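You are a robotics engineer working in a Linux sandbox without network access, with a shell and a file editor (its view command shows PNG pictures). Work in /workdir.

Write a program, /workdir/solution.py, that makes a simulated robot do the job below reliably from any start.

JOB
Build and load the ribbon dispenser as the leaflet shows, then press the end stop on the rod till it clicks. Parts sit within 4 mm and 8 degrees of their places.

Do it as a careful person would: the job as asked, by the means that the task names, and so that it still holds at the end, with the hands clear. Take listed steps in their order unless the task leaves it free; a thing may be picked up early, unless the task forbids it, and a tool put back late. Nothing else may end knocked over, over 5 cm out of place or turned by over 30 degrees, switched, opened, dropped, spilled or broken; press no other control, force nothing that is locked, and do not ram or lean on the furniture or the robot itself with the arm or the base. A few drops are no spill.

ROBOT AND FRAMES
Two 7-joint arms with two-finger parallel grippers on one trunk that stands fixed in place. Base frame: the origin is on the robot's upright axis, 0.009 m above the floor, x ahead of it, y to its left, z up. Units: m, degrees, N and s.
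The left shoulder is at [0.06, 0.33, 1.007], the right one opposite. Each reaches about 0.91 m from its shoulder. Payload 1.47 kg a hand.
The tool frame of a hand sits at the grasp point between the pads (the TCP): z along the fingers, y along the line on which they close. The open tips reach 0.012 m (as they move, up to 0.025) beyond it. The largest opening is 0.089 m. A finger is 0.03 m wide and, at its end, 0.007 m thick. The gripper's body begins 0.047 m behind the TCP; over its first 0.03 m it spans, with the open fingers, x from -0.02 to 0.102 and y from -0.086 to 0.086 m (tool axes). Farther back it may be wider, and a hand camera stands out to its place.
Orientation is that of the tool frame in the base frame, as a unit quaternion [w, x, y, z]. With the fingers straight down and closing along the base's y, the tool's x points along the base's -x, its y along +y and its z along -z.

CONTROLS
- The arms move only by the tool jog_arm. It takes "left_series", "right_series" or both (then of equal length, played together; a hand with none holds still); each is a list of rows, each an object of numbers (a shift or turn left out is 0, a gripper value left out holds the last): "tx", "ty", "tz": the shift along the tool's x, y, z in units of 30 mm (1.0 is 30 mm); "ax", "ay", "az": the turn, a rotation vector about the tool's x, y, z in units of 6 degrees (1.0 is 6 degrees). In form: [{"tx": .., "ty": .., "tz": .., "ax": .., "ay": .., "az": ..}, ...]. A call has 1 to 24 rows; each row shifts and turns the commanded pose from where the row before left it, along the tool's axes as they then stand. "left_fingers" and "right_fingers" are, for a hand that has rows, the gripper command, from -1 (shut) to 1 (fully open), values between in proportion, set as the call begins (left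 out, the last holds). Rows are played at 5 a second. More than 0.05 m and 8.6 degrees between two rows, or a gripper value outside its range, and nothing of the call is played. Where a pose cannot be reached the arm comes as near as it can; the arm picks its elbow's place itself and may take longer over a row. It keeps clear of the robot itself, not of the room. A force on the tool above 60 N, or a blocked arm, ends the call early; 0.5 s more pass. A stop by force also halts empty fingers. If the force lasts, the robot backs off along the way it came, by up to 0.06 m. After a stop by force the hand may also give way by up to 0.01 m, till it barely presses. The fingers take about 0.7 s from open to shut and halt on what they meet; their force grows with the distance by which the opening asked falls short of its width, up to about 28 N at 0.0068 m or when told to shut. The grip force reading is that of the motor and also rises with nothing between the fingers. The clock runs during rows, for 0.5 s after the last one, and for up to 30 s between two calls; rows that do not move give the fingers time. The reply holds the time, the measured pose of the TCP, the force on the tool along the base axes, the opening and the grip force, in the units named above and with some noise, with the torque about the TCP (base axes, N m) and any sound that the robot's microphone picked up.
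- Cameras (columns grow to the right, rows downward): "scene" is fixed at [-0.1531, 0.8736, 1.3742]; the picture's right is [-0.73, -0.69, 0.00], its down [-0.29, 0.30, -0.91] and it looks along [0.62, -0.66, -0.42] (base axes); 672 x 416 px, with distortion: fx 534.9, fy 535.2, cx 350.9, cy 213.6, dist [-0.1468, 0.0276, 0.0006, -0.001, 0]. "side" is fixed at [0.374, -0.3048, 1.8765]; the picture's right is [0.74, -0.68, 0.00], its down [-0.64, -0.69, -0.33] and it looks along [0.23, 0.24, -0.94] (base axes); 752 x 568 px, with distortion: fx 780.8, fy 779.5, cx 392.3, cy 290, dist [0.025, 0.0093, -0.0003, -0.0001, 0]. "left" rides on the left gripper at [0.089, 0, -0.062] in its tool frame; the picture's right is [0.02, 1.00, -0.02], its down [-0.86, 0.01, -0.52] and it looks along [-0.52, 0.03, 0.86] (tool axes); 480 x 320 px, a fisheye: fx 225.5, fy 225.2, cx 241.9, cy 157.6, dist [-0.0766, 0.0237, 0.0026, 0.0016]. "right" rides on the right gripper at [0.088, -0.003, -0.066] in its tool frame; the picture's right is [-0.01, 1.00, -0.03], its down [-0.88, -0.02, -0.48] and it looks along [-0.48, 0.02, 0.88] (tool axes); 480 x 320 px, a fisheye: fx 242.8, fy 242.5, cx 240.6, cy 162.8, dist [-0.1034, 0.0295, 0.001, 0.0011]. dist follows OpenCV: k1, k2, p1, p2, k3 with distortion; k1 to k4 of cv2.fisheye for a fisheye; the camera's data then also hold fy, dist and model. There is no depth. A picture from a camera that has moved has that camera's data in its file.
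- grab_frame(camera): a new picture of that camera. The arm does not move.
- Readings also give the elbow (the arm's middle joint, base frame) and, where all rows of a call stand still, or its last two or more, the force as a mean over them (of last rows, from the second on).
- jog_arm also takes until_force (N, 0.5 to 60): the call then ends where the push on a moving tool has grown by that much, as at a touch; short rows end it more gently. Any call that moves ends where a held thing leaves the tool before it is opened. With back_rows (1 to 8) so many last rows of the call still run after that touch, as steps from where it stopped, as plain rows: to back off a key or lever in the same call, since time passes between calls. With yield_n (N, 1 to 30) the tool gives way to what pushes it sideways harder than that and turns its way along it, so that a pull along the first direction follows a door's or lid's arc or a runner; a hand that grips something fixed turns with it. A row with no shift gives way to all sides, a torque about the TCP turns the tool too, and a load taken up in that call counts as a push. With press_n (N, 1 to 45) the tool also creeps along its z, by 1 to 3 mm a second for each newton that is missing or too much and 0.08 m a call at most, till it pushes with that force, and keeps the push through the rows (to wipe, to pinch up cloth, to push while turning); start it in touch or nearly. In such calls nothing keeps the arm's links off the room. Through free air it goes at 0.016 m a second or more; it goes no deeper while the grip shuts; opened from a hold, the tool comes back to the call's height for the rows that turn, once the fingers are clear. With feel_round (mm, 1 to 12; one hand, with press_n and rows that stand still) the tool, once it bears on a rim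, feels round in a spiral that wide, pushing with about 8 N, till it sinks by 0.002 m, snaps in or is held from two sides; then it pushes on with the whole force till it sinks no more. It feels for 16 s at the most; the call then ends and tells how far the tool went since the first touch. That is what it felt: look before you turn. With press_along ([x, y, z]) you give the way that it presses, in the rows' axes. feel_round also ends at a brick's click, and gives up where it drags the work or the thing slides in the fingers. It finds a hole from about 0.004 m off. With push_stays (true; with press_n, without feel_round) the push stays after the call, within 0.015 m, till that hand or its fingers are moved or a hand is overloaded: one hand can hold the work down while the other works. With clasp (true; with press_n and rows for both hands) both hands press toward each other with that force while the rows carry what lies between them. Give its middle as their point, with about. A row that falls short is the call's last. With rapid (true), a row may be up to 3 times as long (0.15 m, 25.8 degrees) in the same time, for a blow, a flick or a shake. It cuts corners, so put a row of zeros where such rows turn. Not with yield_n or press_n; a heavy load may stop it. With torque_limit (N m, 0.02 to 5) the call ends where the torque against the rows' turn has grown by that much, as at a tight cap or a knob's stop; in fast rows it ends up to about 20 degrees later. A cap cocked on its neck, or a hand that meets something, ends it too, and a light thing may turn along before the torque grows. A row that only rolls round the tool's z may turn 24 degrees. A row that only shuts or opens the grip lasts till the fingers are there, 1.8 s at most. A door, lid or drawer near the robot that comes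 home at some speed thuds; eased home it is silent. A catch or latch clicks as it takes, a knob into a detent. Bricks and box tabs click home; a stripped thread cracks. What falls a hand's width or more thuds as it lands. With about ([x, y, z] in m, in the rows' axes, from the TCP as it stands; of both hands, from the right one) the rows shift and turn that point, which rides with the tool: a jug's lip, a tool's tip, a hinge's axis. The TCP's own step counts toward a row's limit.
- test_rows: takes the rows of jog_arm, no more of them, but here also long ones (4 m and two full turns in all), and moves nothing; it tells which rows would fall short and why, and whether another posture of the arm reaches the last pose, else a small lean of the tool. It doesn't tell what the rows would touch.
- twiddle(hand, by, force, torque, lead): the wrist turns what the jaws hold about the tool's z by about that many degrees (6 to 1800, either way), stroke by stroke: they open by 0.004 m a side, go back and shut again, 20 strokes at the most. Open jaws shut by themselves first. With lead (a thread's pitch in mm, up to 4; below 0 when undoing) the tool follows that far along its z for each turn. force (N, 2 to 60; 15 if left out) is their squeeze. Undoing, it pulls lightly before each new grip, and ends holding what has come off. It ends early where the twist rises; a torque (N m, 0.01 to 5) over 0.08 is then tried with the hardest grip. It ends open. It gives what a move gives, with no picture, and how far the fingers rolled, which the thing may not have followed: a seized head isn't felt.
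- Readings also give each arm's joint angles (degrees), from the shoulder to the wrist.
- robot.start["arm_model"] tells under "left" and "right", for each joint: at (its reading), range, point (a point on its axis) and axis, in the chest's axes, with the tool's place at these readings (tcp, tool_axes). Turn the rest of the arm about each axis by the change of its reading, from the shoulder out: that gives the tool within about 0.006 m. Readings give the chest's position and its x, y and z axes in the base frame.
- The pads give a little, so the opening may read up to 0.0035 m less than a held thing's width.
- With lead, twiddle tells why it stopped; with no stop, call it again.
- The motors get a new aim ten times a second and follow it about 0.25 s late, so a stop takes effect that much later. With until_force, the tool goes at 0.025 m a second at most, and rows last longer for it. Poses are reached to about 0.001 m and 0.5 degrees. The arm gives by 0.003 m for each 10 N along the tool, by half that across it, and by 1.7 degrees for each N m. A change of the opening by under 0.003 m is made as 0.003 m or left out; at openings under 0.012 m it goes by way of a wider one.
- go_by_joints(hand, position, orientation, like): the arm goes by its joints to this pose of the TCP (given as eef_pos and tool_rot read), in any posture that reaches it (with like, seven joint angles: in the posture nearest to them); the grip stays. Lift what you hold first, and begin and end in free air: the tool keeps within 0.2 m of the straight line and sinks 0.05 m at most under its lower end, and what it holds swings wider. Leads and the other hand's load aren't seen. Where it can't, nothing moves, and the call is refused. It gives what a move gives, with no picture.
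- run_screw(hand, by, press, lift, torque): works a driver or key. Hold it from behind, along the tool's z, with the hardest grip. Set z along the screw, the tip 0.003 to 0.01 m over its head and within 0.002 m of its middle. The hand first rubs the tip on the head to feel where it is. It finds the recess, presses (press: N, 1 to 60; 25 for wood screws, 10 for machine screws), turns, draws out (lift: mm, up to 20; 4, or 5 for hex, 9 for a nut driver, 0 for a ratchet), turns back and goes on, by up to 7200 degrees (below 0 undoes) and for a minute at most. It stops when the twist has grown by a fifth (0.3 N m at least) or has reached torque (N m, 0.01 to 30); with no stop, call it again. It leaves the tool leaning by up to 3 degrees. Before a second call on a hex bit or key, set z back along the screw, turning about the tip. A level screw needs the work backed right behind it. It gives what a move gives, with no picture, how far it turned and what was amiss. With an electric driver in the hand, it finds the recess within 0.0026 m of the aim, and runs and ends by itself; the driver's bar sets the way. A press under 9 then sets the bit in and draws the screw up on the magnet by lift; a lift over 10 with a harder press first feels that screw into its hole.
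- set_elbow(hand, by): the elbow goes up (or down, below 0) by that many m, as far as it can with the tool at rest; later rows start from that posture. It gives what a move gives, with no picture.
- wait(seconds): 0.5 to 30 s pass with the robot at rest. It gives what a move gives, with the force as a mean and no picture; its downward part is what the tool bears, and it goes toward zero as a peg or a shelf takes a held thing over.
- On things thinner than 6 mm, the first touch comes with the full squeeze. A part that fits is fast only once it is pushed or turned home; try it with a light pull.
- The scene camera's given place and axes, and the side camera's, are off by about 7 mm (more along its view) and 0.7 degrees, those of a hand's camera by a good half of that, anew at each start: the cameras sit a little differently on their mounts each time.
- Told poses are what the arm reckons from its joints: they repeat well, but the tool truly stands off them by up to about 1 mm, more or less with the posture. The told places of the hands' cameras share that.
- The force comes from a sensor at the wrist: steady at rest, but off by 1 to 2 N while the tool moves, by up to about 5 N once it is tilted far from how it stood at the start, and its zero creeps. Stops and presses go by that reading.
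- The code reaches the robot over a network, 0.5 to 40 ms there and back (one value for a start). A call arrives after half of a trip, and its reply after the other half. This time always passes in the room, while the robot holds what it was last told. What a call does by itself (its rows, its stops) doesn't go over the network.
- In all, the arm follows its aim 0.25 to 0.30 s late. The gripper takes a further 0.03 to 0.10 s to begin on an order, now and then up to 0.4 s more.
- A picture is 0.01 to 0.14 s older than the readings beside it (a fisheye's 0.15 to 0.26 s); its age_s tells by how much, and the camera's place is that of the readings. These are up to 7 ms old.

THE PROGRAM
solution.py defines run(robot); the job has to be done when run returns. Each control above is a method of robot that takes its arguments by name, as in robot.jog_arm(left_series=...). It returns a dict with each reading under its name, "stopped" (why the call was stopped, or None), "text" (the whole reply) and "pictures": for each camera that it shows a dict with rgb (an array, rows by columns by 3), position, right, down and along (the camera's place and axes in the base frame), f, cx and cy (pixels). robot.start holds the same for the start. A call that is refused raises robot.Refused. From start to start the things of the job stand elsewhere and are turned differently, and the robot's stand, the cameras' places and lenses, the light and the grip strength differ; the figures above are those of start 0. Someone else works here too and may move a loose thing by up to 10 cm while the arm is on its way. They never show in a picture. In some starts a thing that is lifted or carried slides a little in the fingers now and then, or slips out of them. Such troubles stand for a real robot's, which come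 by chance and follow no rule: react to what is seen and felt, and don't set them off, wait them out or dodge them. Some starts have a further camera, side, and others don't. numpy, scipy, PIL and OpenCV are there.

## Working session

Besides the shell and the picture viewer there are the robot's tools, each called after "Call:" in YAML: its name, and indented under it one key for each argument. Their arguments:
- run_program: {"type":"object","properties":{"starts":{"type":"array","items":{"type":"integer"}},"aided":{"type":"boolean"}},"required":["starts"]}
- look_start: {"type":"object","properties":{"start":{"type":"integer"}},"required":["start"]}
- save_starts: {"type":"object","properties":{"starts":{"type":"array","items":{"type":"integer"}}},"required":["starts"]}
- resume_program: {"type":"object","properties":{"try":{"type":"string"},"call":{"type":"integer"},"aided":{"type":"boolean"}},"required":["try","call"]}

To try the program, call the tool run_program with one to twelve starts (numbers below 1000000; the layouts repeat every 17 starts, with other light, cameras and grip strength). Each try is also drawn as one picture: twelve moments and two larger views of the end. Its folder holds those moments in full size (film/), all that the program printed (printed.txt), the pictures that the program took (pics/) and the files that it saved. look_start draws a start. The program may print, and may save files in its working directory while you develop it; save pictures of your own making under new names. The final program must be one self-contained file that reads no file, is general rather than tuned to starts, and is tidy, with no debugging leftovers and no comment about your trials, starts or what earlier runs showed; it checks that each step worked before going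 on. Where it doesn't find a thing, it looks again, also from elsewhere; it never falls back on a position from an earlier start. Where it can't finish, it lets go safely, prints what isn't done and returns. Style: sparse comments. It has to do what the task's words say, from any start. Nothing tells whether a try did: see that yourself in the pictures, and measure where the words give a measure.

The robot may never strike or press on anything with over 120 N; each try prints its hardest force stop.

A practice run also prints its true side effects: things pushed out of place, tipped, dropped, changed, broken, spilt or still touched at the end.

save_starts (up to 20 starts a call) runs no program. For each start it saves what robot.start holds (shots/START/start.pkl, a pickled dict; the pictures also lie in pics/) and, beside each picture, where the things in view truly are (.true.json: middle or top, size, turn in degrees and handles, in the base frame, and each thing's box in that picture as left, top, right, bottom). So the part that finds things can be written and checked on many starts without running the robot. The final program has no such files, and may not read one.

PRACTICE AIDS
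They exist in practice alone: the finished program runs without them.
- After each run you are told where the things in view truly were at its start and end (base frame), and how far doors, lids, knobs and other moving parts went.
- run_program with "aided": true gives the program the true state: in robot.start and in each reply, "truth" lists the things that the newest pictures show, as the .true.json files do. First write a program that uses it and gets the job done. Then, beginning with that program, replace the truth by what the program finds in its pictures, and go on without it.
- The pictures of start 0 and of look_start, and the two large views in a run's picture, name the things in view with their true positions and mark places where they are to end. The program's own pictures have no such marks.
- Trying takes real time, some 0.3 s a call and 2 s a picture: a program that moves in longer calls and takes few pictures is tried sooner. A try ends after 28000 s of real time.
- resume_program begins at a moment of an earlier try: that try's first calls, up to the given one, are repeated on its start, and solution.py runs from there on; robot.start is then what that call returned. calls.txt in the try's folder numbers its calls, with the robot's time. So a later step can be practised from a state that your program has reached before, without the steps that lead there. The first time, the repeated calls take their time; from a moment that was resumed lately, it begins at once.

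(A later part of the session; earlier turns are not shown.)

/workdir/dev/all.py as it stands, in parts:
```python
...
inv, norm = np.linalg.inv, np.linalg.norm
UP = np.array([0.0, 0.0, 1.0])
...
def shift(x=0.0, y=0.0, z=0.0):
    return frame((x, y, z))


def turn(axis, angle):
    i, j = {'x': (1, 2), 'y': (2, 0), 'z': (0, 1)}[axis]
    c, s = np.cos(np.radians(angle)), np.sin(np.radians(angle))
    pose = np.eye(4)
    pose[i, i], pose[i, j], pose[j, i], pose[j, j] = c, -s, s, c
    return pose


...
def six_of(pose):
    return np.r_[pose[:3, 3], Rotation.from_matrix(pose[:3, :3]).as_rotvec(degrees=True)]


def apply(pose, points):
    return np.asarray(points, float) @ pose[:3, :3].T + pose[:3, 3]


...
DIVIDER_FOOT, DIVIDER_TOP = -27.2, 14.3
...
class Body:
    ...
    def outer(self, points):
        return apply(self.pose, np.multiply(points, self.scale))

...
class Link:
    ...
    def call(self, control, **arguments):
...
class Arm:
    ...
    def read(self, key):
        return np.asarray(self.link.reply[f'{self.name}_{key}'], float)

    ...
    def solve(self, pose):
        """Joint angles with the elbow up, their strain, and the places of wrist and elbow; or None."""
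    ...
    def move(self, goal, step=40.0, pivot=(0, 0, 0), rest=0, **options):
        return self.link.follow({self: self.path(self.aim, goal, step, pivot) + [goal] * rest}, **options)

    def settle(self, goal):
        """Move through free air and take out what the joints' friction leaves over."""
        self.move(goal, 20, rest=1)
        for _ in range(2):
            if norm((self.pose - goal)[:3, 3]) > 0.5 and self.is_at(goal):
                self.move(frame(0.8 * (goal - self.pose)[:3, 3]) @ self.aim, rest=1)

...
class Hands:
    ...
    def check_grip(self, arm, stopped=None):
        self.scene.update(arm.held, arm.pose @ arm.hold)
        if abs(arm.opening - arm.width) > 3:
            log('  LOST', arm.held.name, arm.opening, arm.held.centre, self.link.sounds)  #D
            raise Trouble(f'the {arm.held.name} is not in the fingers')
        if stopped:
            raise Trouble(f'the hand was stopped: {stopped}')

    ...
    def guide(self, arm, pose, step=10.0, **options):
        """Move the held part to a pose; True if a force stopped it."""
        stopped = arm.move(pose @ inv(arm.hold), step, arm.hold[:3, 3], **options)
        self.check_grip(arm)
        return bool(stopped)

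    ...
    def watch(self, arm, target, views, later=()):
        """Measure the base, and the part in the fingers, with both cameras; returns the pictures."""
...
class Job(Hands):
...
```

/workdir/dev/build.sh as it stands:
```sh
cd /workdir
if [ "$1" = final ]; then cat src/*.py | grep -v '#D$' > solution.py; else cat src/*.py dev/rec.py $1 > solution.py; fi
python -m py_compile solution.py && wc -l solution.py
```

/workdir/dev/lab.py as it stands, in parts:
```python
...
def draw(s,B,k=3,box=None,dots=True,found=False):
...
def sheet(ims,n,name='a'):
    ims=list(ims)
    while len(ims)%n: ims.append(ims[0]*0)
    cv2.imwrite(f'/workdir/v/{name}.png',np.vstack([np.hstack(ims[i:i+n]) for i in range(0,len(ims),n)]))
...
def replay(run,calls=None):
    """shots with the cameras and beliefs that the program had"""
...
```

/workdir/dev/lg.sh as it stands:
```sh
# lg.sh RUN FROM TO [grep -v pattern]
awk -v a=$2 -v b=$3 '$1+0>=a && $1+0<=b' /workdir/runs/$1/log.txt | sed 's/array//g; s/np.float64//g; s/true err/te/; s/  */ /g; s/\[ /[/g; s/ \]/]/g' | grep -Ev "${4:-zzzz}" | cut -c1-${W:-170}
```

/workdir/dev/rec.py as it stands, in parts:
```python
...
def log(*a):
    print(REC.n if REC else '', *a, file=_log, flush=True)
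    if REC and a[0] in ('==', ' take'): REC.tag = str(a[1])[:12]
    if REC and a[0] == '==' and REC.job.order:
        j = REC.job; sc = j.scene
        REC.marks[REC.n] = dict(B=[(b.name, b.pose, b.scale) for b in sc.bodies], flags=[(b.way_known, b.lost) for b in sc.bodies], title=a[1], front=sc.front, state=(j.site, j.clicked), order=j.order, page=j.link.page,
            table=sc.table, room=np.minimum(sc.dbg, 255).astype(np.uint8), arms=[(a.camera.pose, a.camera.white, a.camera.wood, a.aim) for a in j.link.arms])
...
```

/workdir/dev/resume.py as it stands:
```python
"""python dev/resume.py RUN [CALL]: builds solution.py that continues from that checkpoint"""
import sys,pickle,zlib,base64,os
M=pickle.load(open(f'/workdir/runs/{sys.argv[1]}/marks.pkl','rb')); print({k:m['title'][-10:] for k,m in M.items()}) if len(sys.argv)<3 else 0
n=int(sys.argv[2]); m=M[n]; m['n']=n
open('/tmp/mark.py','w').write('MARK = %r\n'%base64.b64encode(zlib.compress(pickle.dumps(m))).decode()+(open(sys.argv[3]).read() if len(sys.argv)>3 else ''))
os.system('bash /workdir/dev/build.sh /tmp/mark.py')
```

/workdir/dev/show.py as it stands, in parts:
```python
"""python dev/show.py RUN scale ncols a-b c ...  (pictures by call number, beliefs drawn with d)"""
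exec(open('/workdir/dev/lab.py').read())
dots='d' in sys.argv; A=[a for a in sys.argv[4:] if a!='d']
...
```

View /workdir/runs/017_start6/film.png

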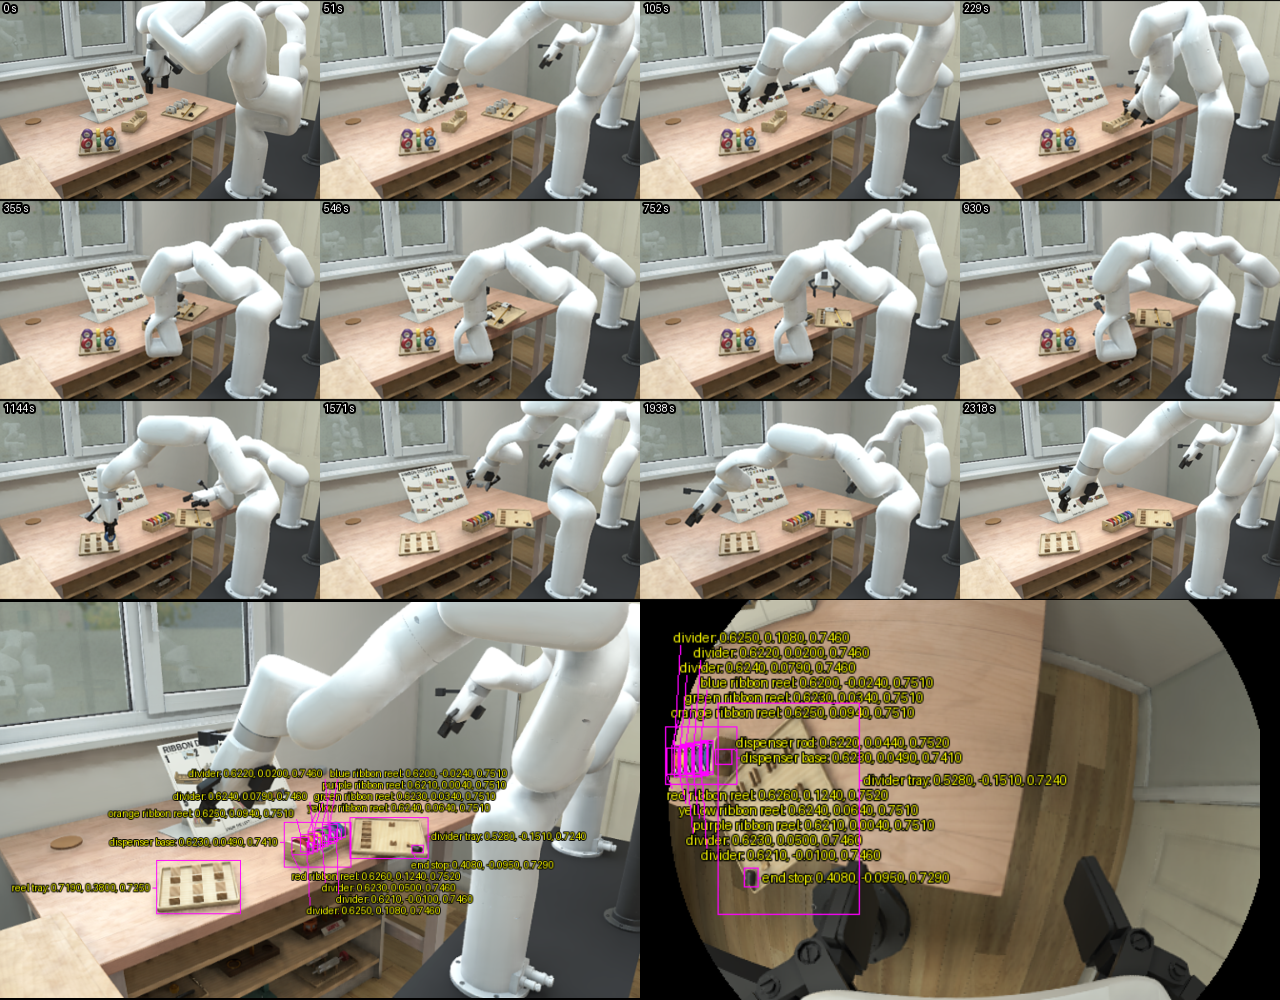

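```bash
cd /workdir && bash dev/lg.sh 017_start6 379 392 | cut -c1-120; bash dev/lg.sh 017_start6 81 81 | grep divider; cat > /tmp/t5.py <<'EOF'
exec(open('/workdir/dev/lab.py').read())
S=replay('017_start6',[(380,400)])
print([(b.centre,b.axis) for b in S[0].B if b.name=='divider'])
sheet([draw(S[0],[b for b in S[0].B if b.name=='divider'],2)]+[draw(s,[],2) for s in S[1:2]],2)
EOF
python /tmp/t5.py; grep -h "  slot" runs/01[67]_*/log.txt | awk '{printf "%s/%s ", $3,$4} END{print ""}'
```

```text
379 track base 0.79 [0.5 -0.6 -0.1] te [-0.2 -0.3 0.6]
379 track divider 0.84 [-0.9 0.6 -0.2] te [-1.2 -1.1 -0.8]
379 seated? divider [0. 0. -1.] 0.7
379 == fitting divider 3
379 take divider right 2.22 w 6 yaw 6 -2 tilt roll [-0.1 5.4] [621.8 51.7 752.4]
384 track divider 0.64 [0.3 0. -0.4] te [-0.8 -1.4 -0.3]
387 down [0.2 0. 0.4 -0.1 0.2 -0.2] False
388 gripped 5.6 5.8
390 off goal right [-0.5 -2.2 -2.3 -0.3 -0.3 -0.] None
81 divider [0.73, 0.69] [-0.1 -0.2 -0.1] -0.0
81 divider [0.69, 0.69] [-0.7 -0.4 0.3] 0.01
81 divider [0.69, 0.68] [-0.1 -0.5 -0.1] 0.0
81 divider [0.68, 0.67] [-1. -1.5 0.1] -0.02
81 divider [0.67, 0.29] [-0.2 -0.8 0.1] 0.0
[(array([619.89,  -7.25, 751.76]), array([ 0.03,  1.  , -0.01])), (array([ 694.22, -316.48,  745.53]), array([0.1 , 0.99, 0.01])), (array([620.77,  21.99, 751.36]), array([ 0.04,  1.  , -0.01])), (array([ 675.99, -129.3 ,  745.29]), array([-0.1 ,  0.99, -0.02])), (array([ 674.75, -151.75,  745.26]), array([0.03, 1.  , 0.  ]))]
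15.3/-1.0 15.2/-0.3 14.9/-0.9 14.6/-1.0 15.0/-0.9 15.3/-1.2 15.0/-1.3 15.7/-1.1 15.2/-1.4 14.7/-1.1 14.4/-1.4 14.7/-1.1 15.1/-0.9 15.0/-1.0 15.2/-1.0 15.6/-0.3 17.2/15.0 18.1/15.3 17.7/14.8 17.6/16.1 17.8/10.6 17.0/14.9 16.8/14.8 17.4/14.9 16.8/14.4 17.2/14.7 14.3/-1.3 14.7/-1.0 15.2/9.7 17.9/15.0 15.2/-0.9 14.7/-1.3 15.1/-1.1 14.9/-0.9 14.7/-1.2 15.0/-1.1 15.2/-0.8 15.7/-0.5 15.3/-1.0 15.3/-1.0 17.4/0.8 15.9/-0.7 16.1/-0.7 16.2/-0.8 15.9/-0.8 16.5/-0.6 15.4/-0.7 15.1/-1.1 14.9/-1.3 14.9/-1.5 14.5/-1.6 17.4/14.8 16.9/14.7 14.3/13.7 16.3/14.4 14.2/13.3 17.7/17.2 17.5/14.6 15.9/15.4 16.6/15.6 15.9/15.7 17.1/-0.8 16.4/-0.8 46.4/42.7 14.6/-1.1 14.2/-1.3 14.4/-1.3 
```

View /workdir/v/a.png

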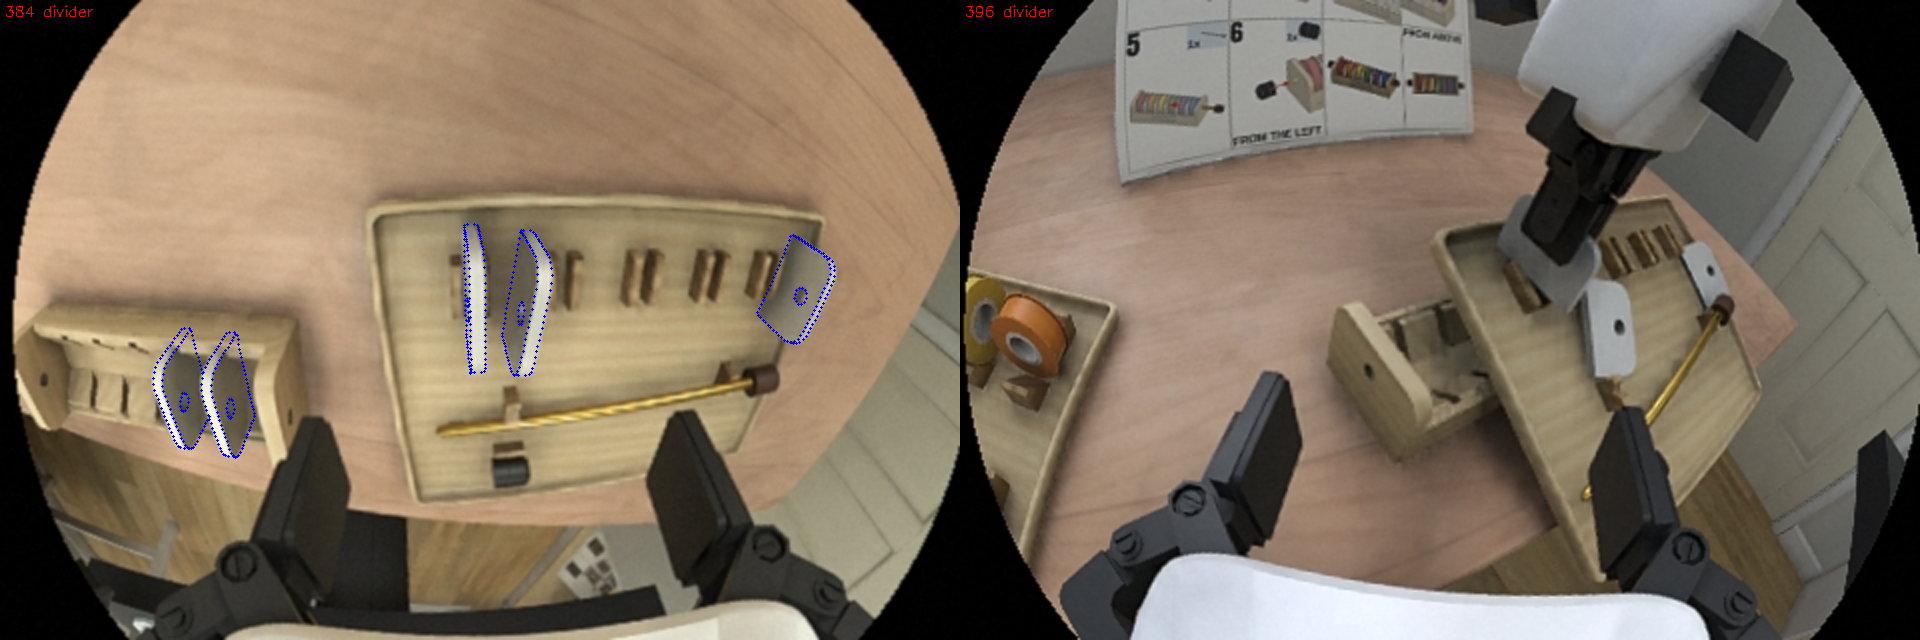

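```bash
cd /workdir
cat > /tmp/x.py <<'EOF'
def slot_in(self, arm, along, likeness, sweep):
    seat, foot = self.scene.seat(along), DIVIDER_FOOT * self.scene.scale
    def pose(x, y, height, lean):
        return seat @ shift(x, y, foot + height) @ turn('y', lean) @ shift(z=-foot) @ likeness
    def at():
        return apply(inv(seat), arm.held.outer((0, 0, DIVIDER_FOOT))) - (0, 0, foot)
    self.guide(arm, pose(0, 0, 30, 0))
    self.guide(arm, pose(-1.8, 0, 24, 10)); log('unsettled', at(), six_of(inv(pose(-1.8, 0, 24, 10)) @ arm.held.pose))
    for lean in (10, 0):
        for y in (0, .7, 1.4, 2.1, 2.8, -.7, -1.4, -2.1, -2.8):
            arm.settle(pose(-1.8, y, 21, lean) @ inv(arm.hold)); self.check_grip(arm); a = at()
            self.link.call('wait', seconds=0.5); t0, f0 = arm.read('torque'), arm.read('contact_force')
            arm.move(shift(z=-10) @ arm.aim, 2, until_force=3); self.check_grip(arm); b = at()
            arm.move(shift(z=-2) @ arm.aim, 2, rest=3); self.check_grip(arm)
            f = arm.read('contact_force') - f0; t = (arm.read('torque') - t0) * 1000 + np.cross(arm.pose[:3, 3] - arm.held.outer((0, 0, DIVIDER_FOOT)), f)
            log(lean, y, a, b, at(), f @ seat[:3, :3], t @ seat[:3, :3])
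            arm.move(shift(z=7) @ arm.aim, 4)
    self.watch(arm, seat[:3, 3] + UP * 20, [(65, 55, 240)], [seat @ likeness])
    log(arm.other.read('joint angles'), arm.other.read('elbow'), arm.other.solve(arm.other.pose)[2], arm.other.pose[2], self.scene.table)
    raise SystemError
Job.slot_in = slot_in
EOF
python dev/resume.py 017_start6 145 /tmp/x.py; sed -n '143,147p' runs/017_start6/calls.txt | cut -c1-100
```

```text
2081 solution.py
143 217.8 s jog_arm
144 219.0 s wait
145 219.0 s grab_frame
146 225.2 s go_by_joints
147 226.8 s jog_arm
```

Call:
resume_program:
  try: "017_start6"
  call: 145
  aided: true

```text
start 6: the program ran to its end; ended at 1317 s after 809 calls; force stops 0; side effects: none; picture: runs/018_start6/film.png
truly, at the start (base frame, m): dispenser base middle [0.729, 0.123, 0.741], turned 110.0 degrees; red ribbon reel middle [0.711, 0.452, 0.745], turned 92.0 degrees; orange ribbon reel middle [0.728, 0.309, 0.744], turned -124.0 degrees; yellow ribbon reel middle [0.759, 0.349, 0.745], turned 141.0 degrees; green ribbon reel middle [0.679, 0.412, 0.745], turned 146.0 degrees; purple ribbon reel middle [0.791, 0.389, 0.744], turned -143.0 degrees; blue ribbon reel middle [0.648, 0.372, 0.745], turned 85.0 degrees; divider middle [0.677, -0.128, 0.739], turned 97.0 degrees; divider middle [0.675, -0.151, 0.739], turned 89.0 degrees; divider middle [0.688, -0.227, 0.739], turned 93.0 degrees; divider middle [0.691, -0.255, 0.739], turned 97.0 degrees; divider middle [0.695, -0.316, 0.739], turned 84.0 degrees; dispenser rod middle [0.606, -0.226, 0.73], turned 94.0 degrees; end stop middle [0.555, -0.163, 0.731], turned -173.0 degrees; reel tray middle [0.719, 0.38, 0.725], turned -128.0 degrees
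truly, at the end (base frame, m): dispenser base middle [0.619, 0.145, 0.741], turned -91.0 degrees; red ribbon reel middle [0.711, 0.452, 0.745], turned 92.0 degrees; orange ribbon reel middle [0.728, 0.309, 0.744], turned -124.0 degrees; yellow ribbon reel middle [0.759, 0.349, 0.745], turned 141.0 degrees; green ribbon reel middle [0.679, 0.412, 0.745], turned 146.0 degrees; purple ribbon reel middle [0.791, 0.389, 0.744], turned -143.0 degrees; blue ribbon reel middle [0.648, 0.372, 0.745], turned 85.0 degrees; divider middle [0.595, -0.043, 0.72], turned 0.0 degrees; divider middle [0.679, -0.149, 0.739], turned 75.0 degrees; divider middle [0.543, -0.015, 0.717], turned -171.0 degrees; divider middle [0.638, -0.027, 0.717], turned -15.0 degrees; divider middle [0.656, -0.316, 0.739], turned 67.0 degrees; dispenser rod middle [0.597, -0.197, 0.729], turned 16.0 degrees; end stop middle [0.56, -0.134, 0.731], turned 174.0 degrees; reel tray middle [0.719, 0.38, 0.725], turned -128.0 degrees; divider tray middle [0.618, -0.206, 0.724], turned -96.0 degrees
Not done: fitting divider 1, fitting divider 2, fitting divider 3, fitting divider 4, fitting divider 5, loading the red reel, loading the orange reel, loading the yellow reel, loading the green reel, loading the purple reel, loading the blue reel, checking the dispenser, threading the rod, putting on the end stop, pressing the end stop home. Last trouble: the divider is not in the fingers.
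```

```bash
cd /workdir && bash dev/lg.sh 018_start6 140 330 | cut -c1-150 | head -50
```

```text
145 == fitting divider 1
145 take divider right 0.47 w 6 yaw 3 0 tilt roll [19.8 0.1] [620. -3.1 751.8]
149 track divider 0.8 [0.4 0.2 -0.2] te [0.3 -0. -0.2]
152 down [0.2 -0.6 0. -0.1 0. 0.1] False
153 gripped 5.6 5.8
162 track base 0.16 [15.3 -6.8 -0.9] te [-58.7 -118.4 -0.8]
176 review base [(0.78, ([693.3, 167.8, 714.5]), 0.0), (0.16, ([624. , 56.2, 713.7]), 0.0)]
190 review base [(0.74, ([693.4, 167.9, 714.6]), 0.0), (0.16, ([625.2, 55.8, 715.3]), 0.0)]
190 found 0.74 [693.4 167.9 714.6] [0.8 -0.7 0.] [-0.6 -0.1 0.4]
190 route 10
193 ! jog_arm ['right hand out of reach, approached as far as the arm can']
193 off goal right [-11.6 0.3 -5.3 -0. -0.1 0.1] None
194 ! jog_arm ['right hand out of reach, approached as far as the arm can']
194 off goal right [-11.4 -0.8 -4.8 -0. 0. 0.] None
195 ! jog_arm ['right hand out of reach, approached as far as the arm can']
195 TROUBLE the right hand did not get to its pose 
198 set down [0.4 -0. -0.6]
205 track divider 0.8 [0.4 -0.1 -0.2] te [-0.6 -0.1 0.5]
205 == setting the base
211 track base 0.73 [0.1 0.4 -0.4] te [-0.5 0.3 0.]
211 mark base (0, -35.5, 19) left 0.04109293222427368
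211 place [(1.51, ([620. , 148.3]), -90), (1.75, ([620. , 128.3]), -90)] now [693.5 168.3 714.2] 139 inf
211 place [(1.51, ([620. , 148.3]), -90), (1.75, ([620. , 128.3]), -90)] now [693.5 168.3 714.2] 139 inf
211 take base left 2.13 w 68 yaw -41 90 tilt roll [0. 0.] [620. 148.3 714.8]
216 track base 0.81 [-0.5 0. 0.2] te [-1.1 0.3 0.2]
219 down [0.1 -0.1 0.6 -0.1 -0.1 -0.1] False
220 gripped 68.5 68.2
224 set down [0.7 -0.6 -0.3]
231 track base 0.84 [0.9 -0.4 -0.2] te [-0.1 -0.1 0.3]
231 == setting the base
236 track base 0.72 [-0.5 0.2 -0.2] te [-0.6 0.1 0.1]
236 mark base (0, -35.5, 19) left 0.39210337400436407
236 place [(1.36, ([620. , 148.1]), -90), (1.63, ([620. , 128.1]), -90)] now [620.4 148.1 714.3] -90 0.48
236 == fitting divider 1
236 take divider right 0.64 w 6 yaw 30 0 tilt roll [20.4 0.4] [620.5 88.6 751.8]
240 track divider 0.84 [-0.2 -0.3 -0.5] te [-0.7 -0.5 -0.1]
243 down [-0.2 -0.6 0.4 0.2 -0. -0.2] False
244 gripped 5.6 5.8
253 track base 0.75 [0.3 -0.5 0.3] te [-0.3 -0.3 0.4]
253 watch 0.6 in hand [-0.7 0. -0.2 -0.1 -0.1 0.5] base [-0.4 -0.1 0.3] part [-0.5 -0.7 -0.5]
255 unsettled [-2.7 0.1 24.6] [1.1 -0. 0.4 -0.2 0.3 -0.1]
259 10 0 [-1.8 0.2 21.] [-2.2 0.4 14.9] [-2. 0.2 14.7] [0.9 -1.3 3.3] [39.2 -32.8 -33.9]
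266 10 0.7 [-0.9 0.6 20.7] [-1.3 0.7 14.6] [-1.5 0.7 14.5] [1. -1.5 2.9] [51.1 -25.3 -24.8]
273 10 1.4 [-2.3 1.9 21.2] [-2.2 2. 18.1] [-2.2 2.1 17.9] [-0.8 0.6 2.9] [54.5 -77.7 9.4]
278 10 2.1 [-1.8 1.9 20.9] [-2.5 2.4 18.1] [-2.2 2.4 18.3] [0.2 -0.8 3.7] [104.3 -68. -44.7]
284 10 2.8 [-1.9 3.2 21.] [-2.3 3.2 18.2] [-2.4 3.3 18.1] [0.6 -1.3 3.] [121. -4.9 -26.]
291 10 -0.7 [-1.5 -0.9 21.] [-1.8 -0.3 14.7] [-2.1 -0.3 14.7] [0.9 -1.8 4.] [138.1 -48.6 -47.9]
298 10 -1.4 [-2.1 -1.8 21.4] [-1.4 -1.7 14.8] [-1.4 -1.6 14.7] [1.4 -1.2 3.3] [84.6 69.4 -0.4]
305 10 -2.1 [-2.6 -1.6 20.4] [-2.3 -1.6 14.9] [-2.3 -1.7 15.] [1. -1.5 3.2] [119.6 12.5 -34.9]
312 10 -2.8 [-2. -3.6 20.4] [-1.8 -2.8 14.9] [-1.8 -2.7 14.8] [1.5 -1.6 3.4] [163. 63.8 -22.7]
```

```bash
cd /workdir && bash dev/lg.sh 018_start6 313 830 'track (divider|base|rod|stop) 0.[5-9]|^[0-9]* 10 ' | cut -c1-140 | head -70
```

```text
318 0 0 [-2.4 -0.3 21.1] [-2.4 0.2 17.6] [-2.4 0.1 17.5] [1.1 -1.3 3.2] [160.7 72.5 7.4]
324 0 0.7 [-1.8 0.4 21.] [-2.2 1. 17.5] [-2.4 1.3 17.4] [0.5 -1.1 3.] [92.9 -25.3 -36.4]
331 0 1.4 [-2.6 1.3 21.3] [-2.9 1.8 17.6] [-3.1 2. 17.5] [0.7 -0.7 3.2] [23.2 14.1 -15.4]
337 0 2.1 [-2.1 1.8 20.8] [-2.6 2.2 17.8] [-2.9 2.5 17.7] [0.5 -0.9 2.9] [84.2 -35.3 -26.5]
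344 0 2.8 [-2. 3.1 21.7] [-2.5 3.1 17.7] [-2.6 3.2 17.6] [0.8 -0.5 3.6] [21.6 59.6 5.2]
351 0 -0.7 [-2. -0.5 21.3] [-2.3 -0.1 17.6] [-2.5 0.2 17.5] [1. -1. 2.8] [89.5 48.2 -13.3]
358 0 -1.4 [-1.3 -1.4 21.5] [-1.7 -1.6 16.5] [-1.6 -2. 14.8] [-0.1 -0.4 0.] [88.5 -34.7 -10.3]
365 0 -2.1 [-1.8 -1.9 21.4] [-1.9 -1.8 15.] [-2. -1.7 15.] [0.4 0.4 3.] [-126.1 70.5 12.1]
372 0 -2.8 [-2.4 -2.5 20.6] [-2.9 -2.5 14.9] [-2.7 -2.2 14.9] [-0.3 0.1 3.] [-72.3 -61.6 -21.8]
377 watch 0.56 in hand [-0.3 0.1 0.1 -0.8 -0. 0.8] base [-0.1 -0.8 0.6] part [-0.8 -1.2 -0.8]
377 [-5.5 46.8 -2.1 141.4 -46.1 -79.5 26.6] [0.3 0.4 1.2] [335.1 369.4 819.5] [0.8 0.5 -0.3 818.5] 714.7515699688794
377 TROUBLE The truth value of an with more than one element is ambiguous. Use a.any() or a.all() Traceback (most recent call last):
380 == finding the divider
396 review divider [(0.61, ([619. , 66.9, 750.3]), -0.9), (0.56, ([618.9, 71.8, 758.5]), -0.9), (0.42, ([813.4, 166.1, 782.6]), -0.9)]
396 found 0.61 [619. 66.9 750.3] [0. -0.4 -0.9] [0.1 -4.4 -7.2]
396 == fitting divider 1
396 take divider left 2.21 w 56 yaw -91 -30 tilt roll [3.8 -0.7] [560. -30. 740.9]
405 down [-0. 0.9 0.4 -0. -0. -0.1] False
406 gripped 56.8 56.3
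411 set down [0.5 -0.1 0.4]
418 track divider 0.18 [-3.2 0.3 -0.4] te None
434 review divider [(0.82, ([535. , -15.2, 717.7]), -1.0), (0.4, ([677.5, -137.1, 746.8]), -0.0), (0.39, ([667.6, -146.9, 757.7]), -0.9)]
434 found 0.82 [535. -15.2 717.7] [0. 0. -1.] [-0.7 -0.3 0.7]
434 take divider right 3.21 w 56 yaw 149 150 tilt roll [-0.4 0.5] [560. -30. 717.6]
442 down [0.1 -0. -0.4 -0.2 0.2 0.] False
443 gripped 0.0 56.3
443 LOST divider 0.0 [535. -15. 718.] []
443 TROUBLE the divider is not in the fingers 
445 == finding the divider
457 swing refused right [513.6 -131.3 874.8]
461 review divider [(0.85, ([537.1, -12.4, 717.2]), -1.0), (0.4, ([668.3, -145.2, 750.6]), -1.0), (0.38, ([647.1, -123.8, 776.6]), -0.9)]
461 found 0.85 [537.1 -12.4 717.2] [0. -0. -1.] [-0.6 -0.6 0.3]
461 == fitting divider 1
461 take divider right 0.45 w 6 yaw 7 -1 tilt roll [19.3 -0.2] [618.4 87.5 752.4]
469 down [0.6 -0.3 0. 0. -0. -0.2] False
470 gripped 5.6 5.8
478 watch 0.59 in hand [-0.7 -0.4 0.2 -1.2 -0. 0.8] base [-0.4 0.1 0.6] part [-0.5 -1. -0.5]
480 unsettled [-3.2 -0.2 23.8] [1.3 0.2 -0.4 0.2 -0.1 -0.]
548 0 0 [-1.4 0.2 20.4] [-1.9 0.9 14.7] [-2.2 1.2 14.6] [0.2 -0.6 3.4] [109.1 -7.6 -18.4]
555 0 0.7 [-1.6 0.7 20.9] [-1.9 0.6 15.5] [-2.5 1.2 14.5] [0.4 -0.5 1.4] [65.4 30. -7.4]
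562 0 1.4 [-2.6 1.9 20.4] [-2.3 1.2 16.8] [-2.6 1.5 16.8] [0.4 -1.9 2.7] [93.5 -18.9 -16.2]
569 0 2.1 [-1.4 2.8 20.9] [-1.5 3. 17.3] [-1.7 3.4 17.1] [0.6 -0.8 2.9] [70.9 0.5 -15.9]
576 0 2.8 [-1.4 3.2 20.9] [-2.1 4.1 17.5] [-2.1 4.3 17.4] [0.3 -0.4 3.] [41.7 -3.4 -8.]
582 0 -0.7 [-1.5 -0.4 20.8] [-2.3 0.1 14.6] [-2.1 -0.1 14.6] [0.2 -0.3 3.2] [-103.7 -28.6 11.3]
589 0 -1.4 [-1.6 -1.5 20.6] [-2.4 -0.4 14.7] [-2.2 -0.7 14.7] [-0. 0.2 3.3] [-97.6 -7.8 -0.1]
596 0 -2.1 [-2.3 -1.5 20.6] [-2. -1.5 14.5] [-2.3 -1.1 14.5] [-0.4 0.6 3.] [-4.7 33.6 -2.7]
603 0 -2.8 [-2.3 -2.6 20.3] [-2.7 -2.3 14.9] [-2.6 -2.6 14.9] [0.7 -1.1 3.] [84.8 15.3 -5.3]
608 watch 0.61 in hand [-0.7 0.1 -0.2 -1.3 0. 1.] base [0. -0. 0.6] part [-0.6 -0.9 -0.8]
608 [-63.4 73.9 43.4 134.6 -71.9 -41.1 -14.3] [0.2 0.6 1.1] [376. 401.1 782.5] [1. 0.3 -0.2 815.] 714.7515699688794
608 TROUBLE The truth value of an with more than one element is ambiguous. Use a.any() or a.all() Traceback (most recent call last):
611 == finding the divider
627 review divider [(0.59, ([618.4, 66. , 751.6]), -0.9), (0.58, ([617.7, 70.3, 758.8]), -0.9), (0.42, ([811.3, 165.7, 783.6]), -0.9)]
627 found 0.59 [618.4 66. 751.6] [0. -0.4 -0.9] [0.6 -4.5 -6.1]
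627 == fitting divider 1
627 take divider left 2.69 w 56 yaw -91 0 tilt roll [5.8 -1.3] [660. -30. 740.9]
632 track divider 0.42 [1.8 0.3 -0.5] te [2.4 -4.2 -6.7]
646 review divider [(0.63, ([618.2, 66.4, 752.4]), -0.9), (0.61, ([617.9, 64.6, 746.3]), -1.0), (0.57, ([617.5, 68.9, 757.2]), -0.9)]
646 found 0.63 [618.2 66.4 752.4] [-0. -0.5 -0.9] [0.2 -4.1 -5.6]
649 down [0.7 -0. -0.1 0.1 -0.1 -0.] False
650 gripped 56.3 56.3
655 set down [1. -1. 4.7]
662 track divider 0.13 [-1.7 0.9 0.2] te None
677 review divider [(0.86, ([628.6, -31.6, 717.2]), -1.0), (0.4, ([662. , -130.4, 774.3]), -1.0), (0.35, ([474.8, -123.9, 779.4]), -1.0)]
677 found 0.86 [628.6 -31.6 717.2] [0. 0. -1.] [-0.2 -0.5 0.3]
677 take divider right 3.39 w 56 yaw 1 -30 tilt roll [1.1 -0.3] [660. -30. 717.6]
687 down [0.1 -0.5 -0.6 0.1 0.2 0.1] False
688 gripped 0.0 56.3
688 LOST divider 0.0 [629.1 -31.7 718.7] []
688 TROUBLE the divider is not in the fingers 
690 == finding the divider
```

```bash
cd /workdir; wc -l src/*.py; ls dev runs | head -100
```

```text
    75 src/10_geom.py
   207 src/20_shapes.py
   110 src/30_camera.py
    50 src/35_calib.py
    57 src/40_fit.py
   165 src/45_find.py
   177 src/50_scene.py
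    72 src/55_read.py
   213 src/60_arm.py
   206 src/70_plan.py
   299 src/80_hands.py
   369 src/90_job.py
  2000 total
dev:
across.py
all.py
ba0.py
base0.py
build.sh
cam0.py
corr14.npy
dims.py
ed.py
kin.py
lab.py
lg.sh
meas.py
mont.py
p1.py
p2.py
p3.py
p4.py
rec.py
resume.py
sheet.py
show.py
tab.py
two.sh

runs:
002_start0
003_start0
004_start14
005_start14
006_start14
007_start8
008_start13
009_start13
010_start13
011_start13
012_start20
012_start21
012_start22
012_start23
012_start24
012_start25
012_start26
012_start27
012_start28
012_start29
012_start32
012_start35
013_start20
013_start21
013_start23
013_start26
013_start27
013_start29
013_start33
013_start34
014_start0
014_start13
015_start0
016_start0
016_start13
016_start14
016_start8
017_start0
017_start1
017_start14
017_start2
017_start4
017_start6
018_start6
```

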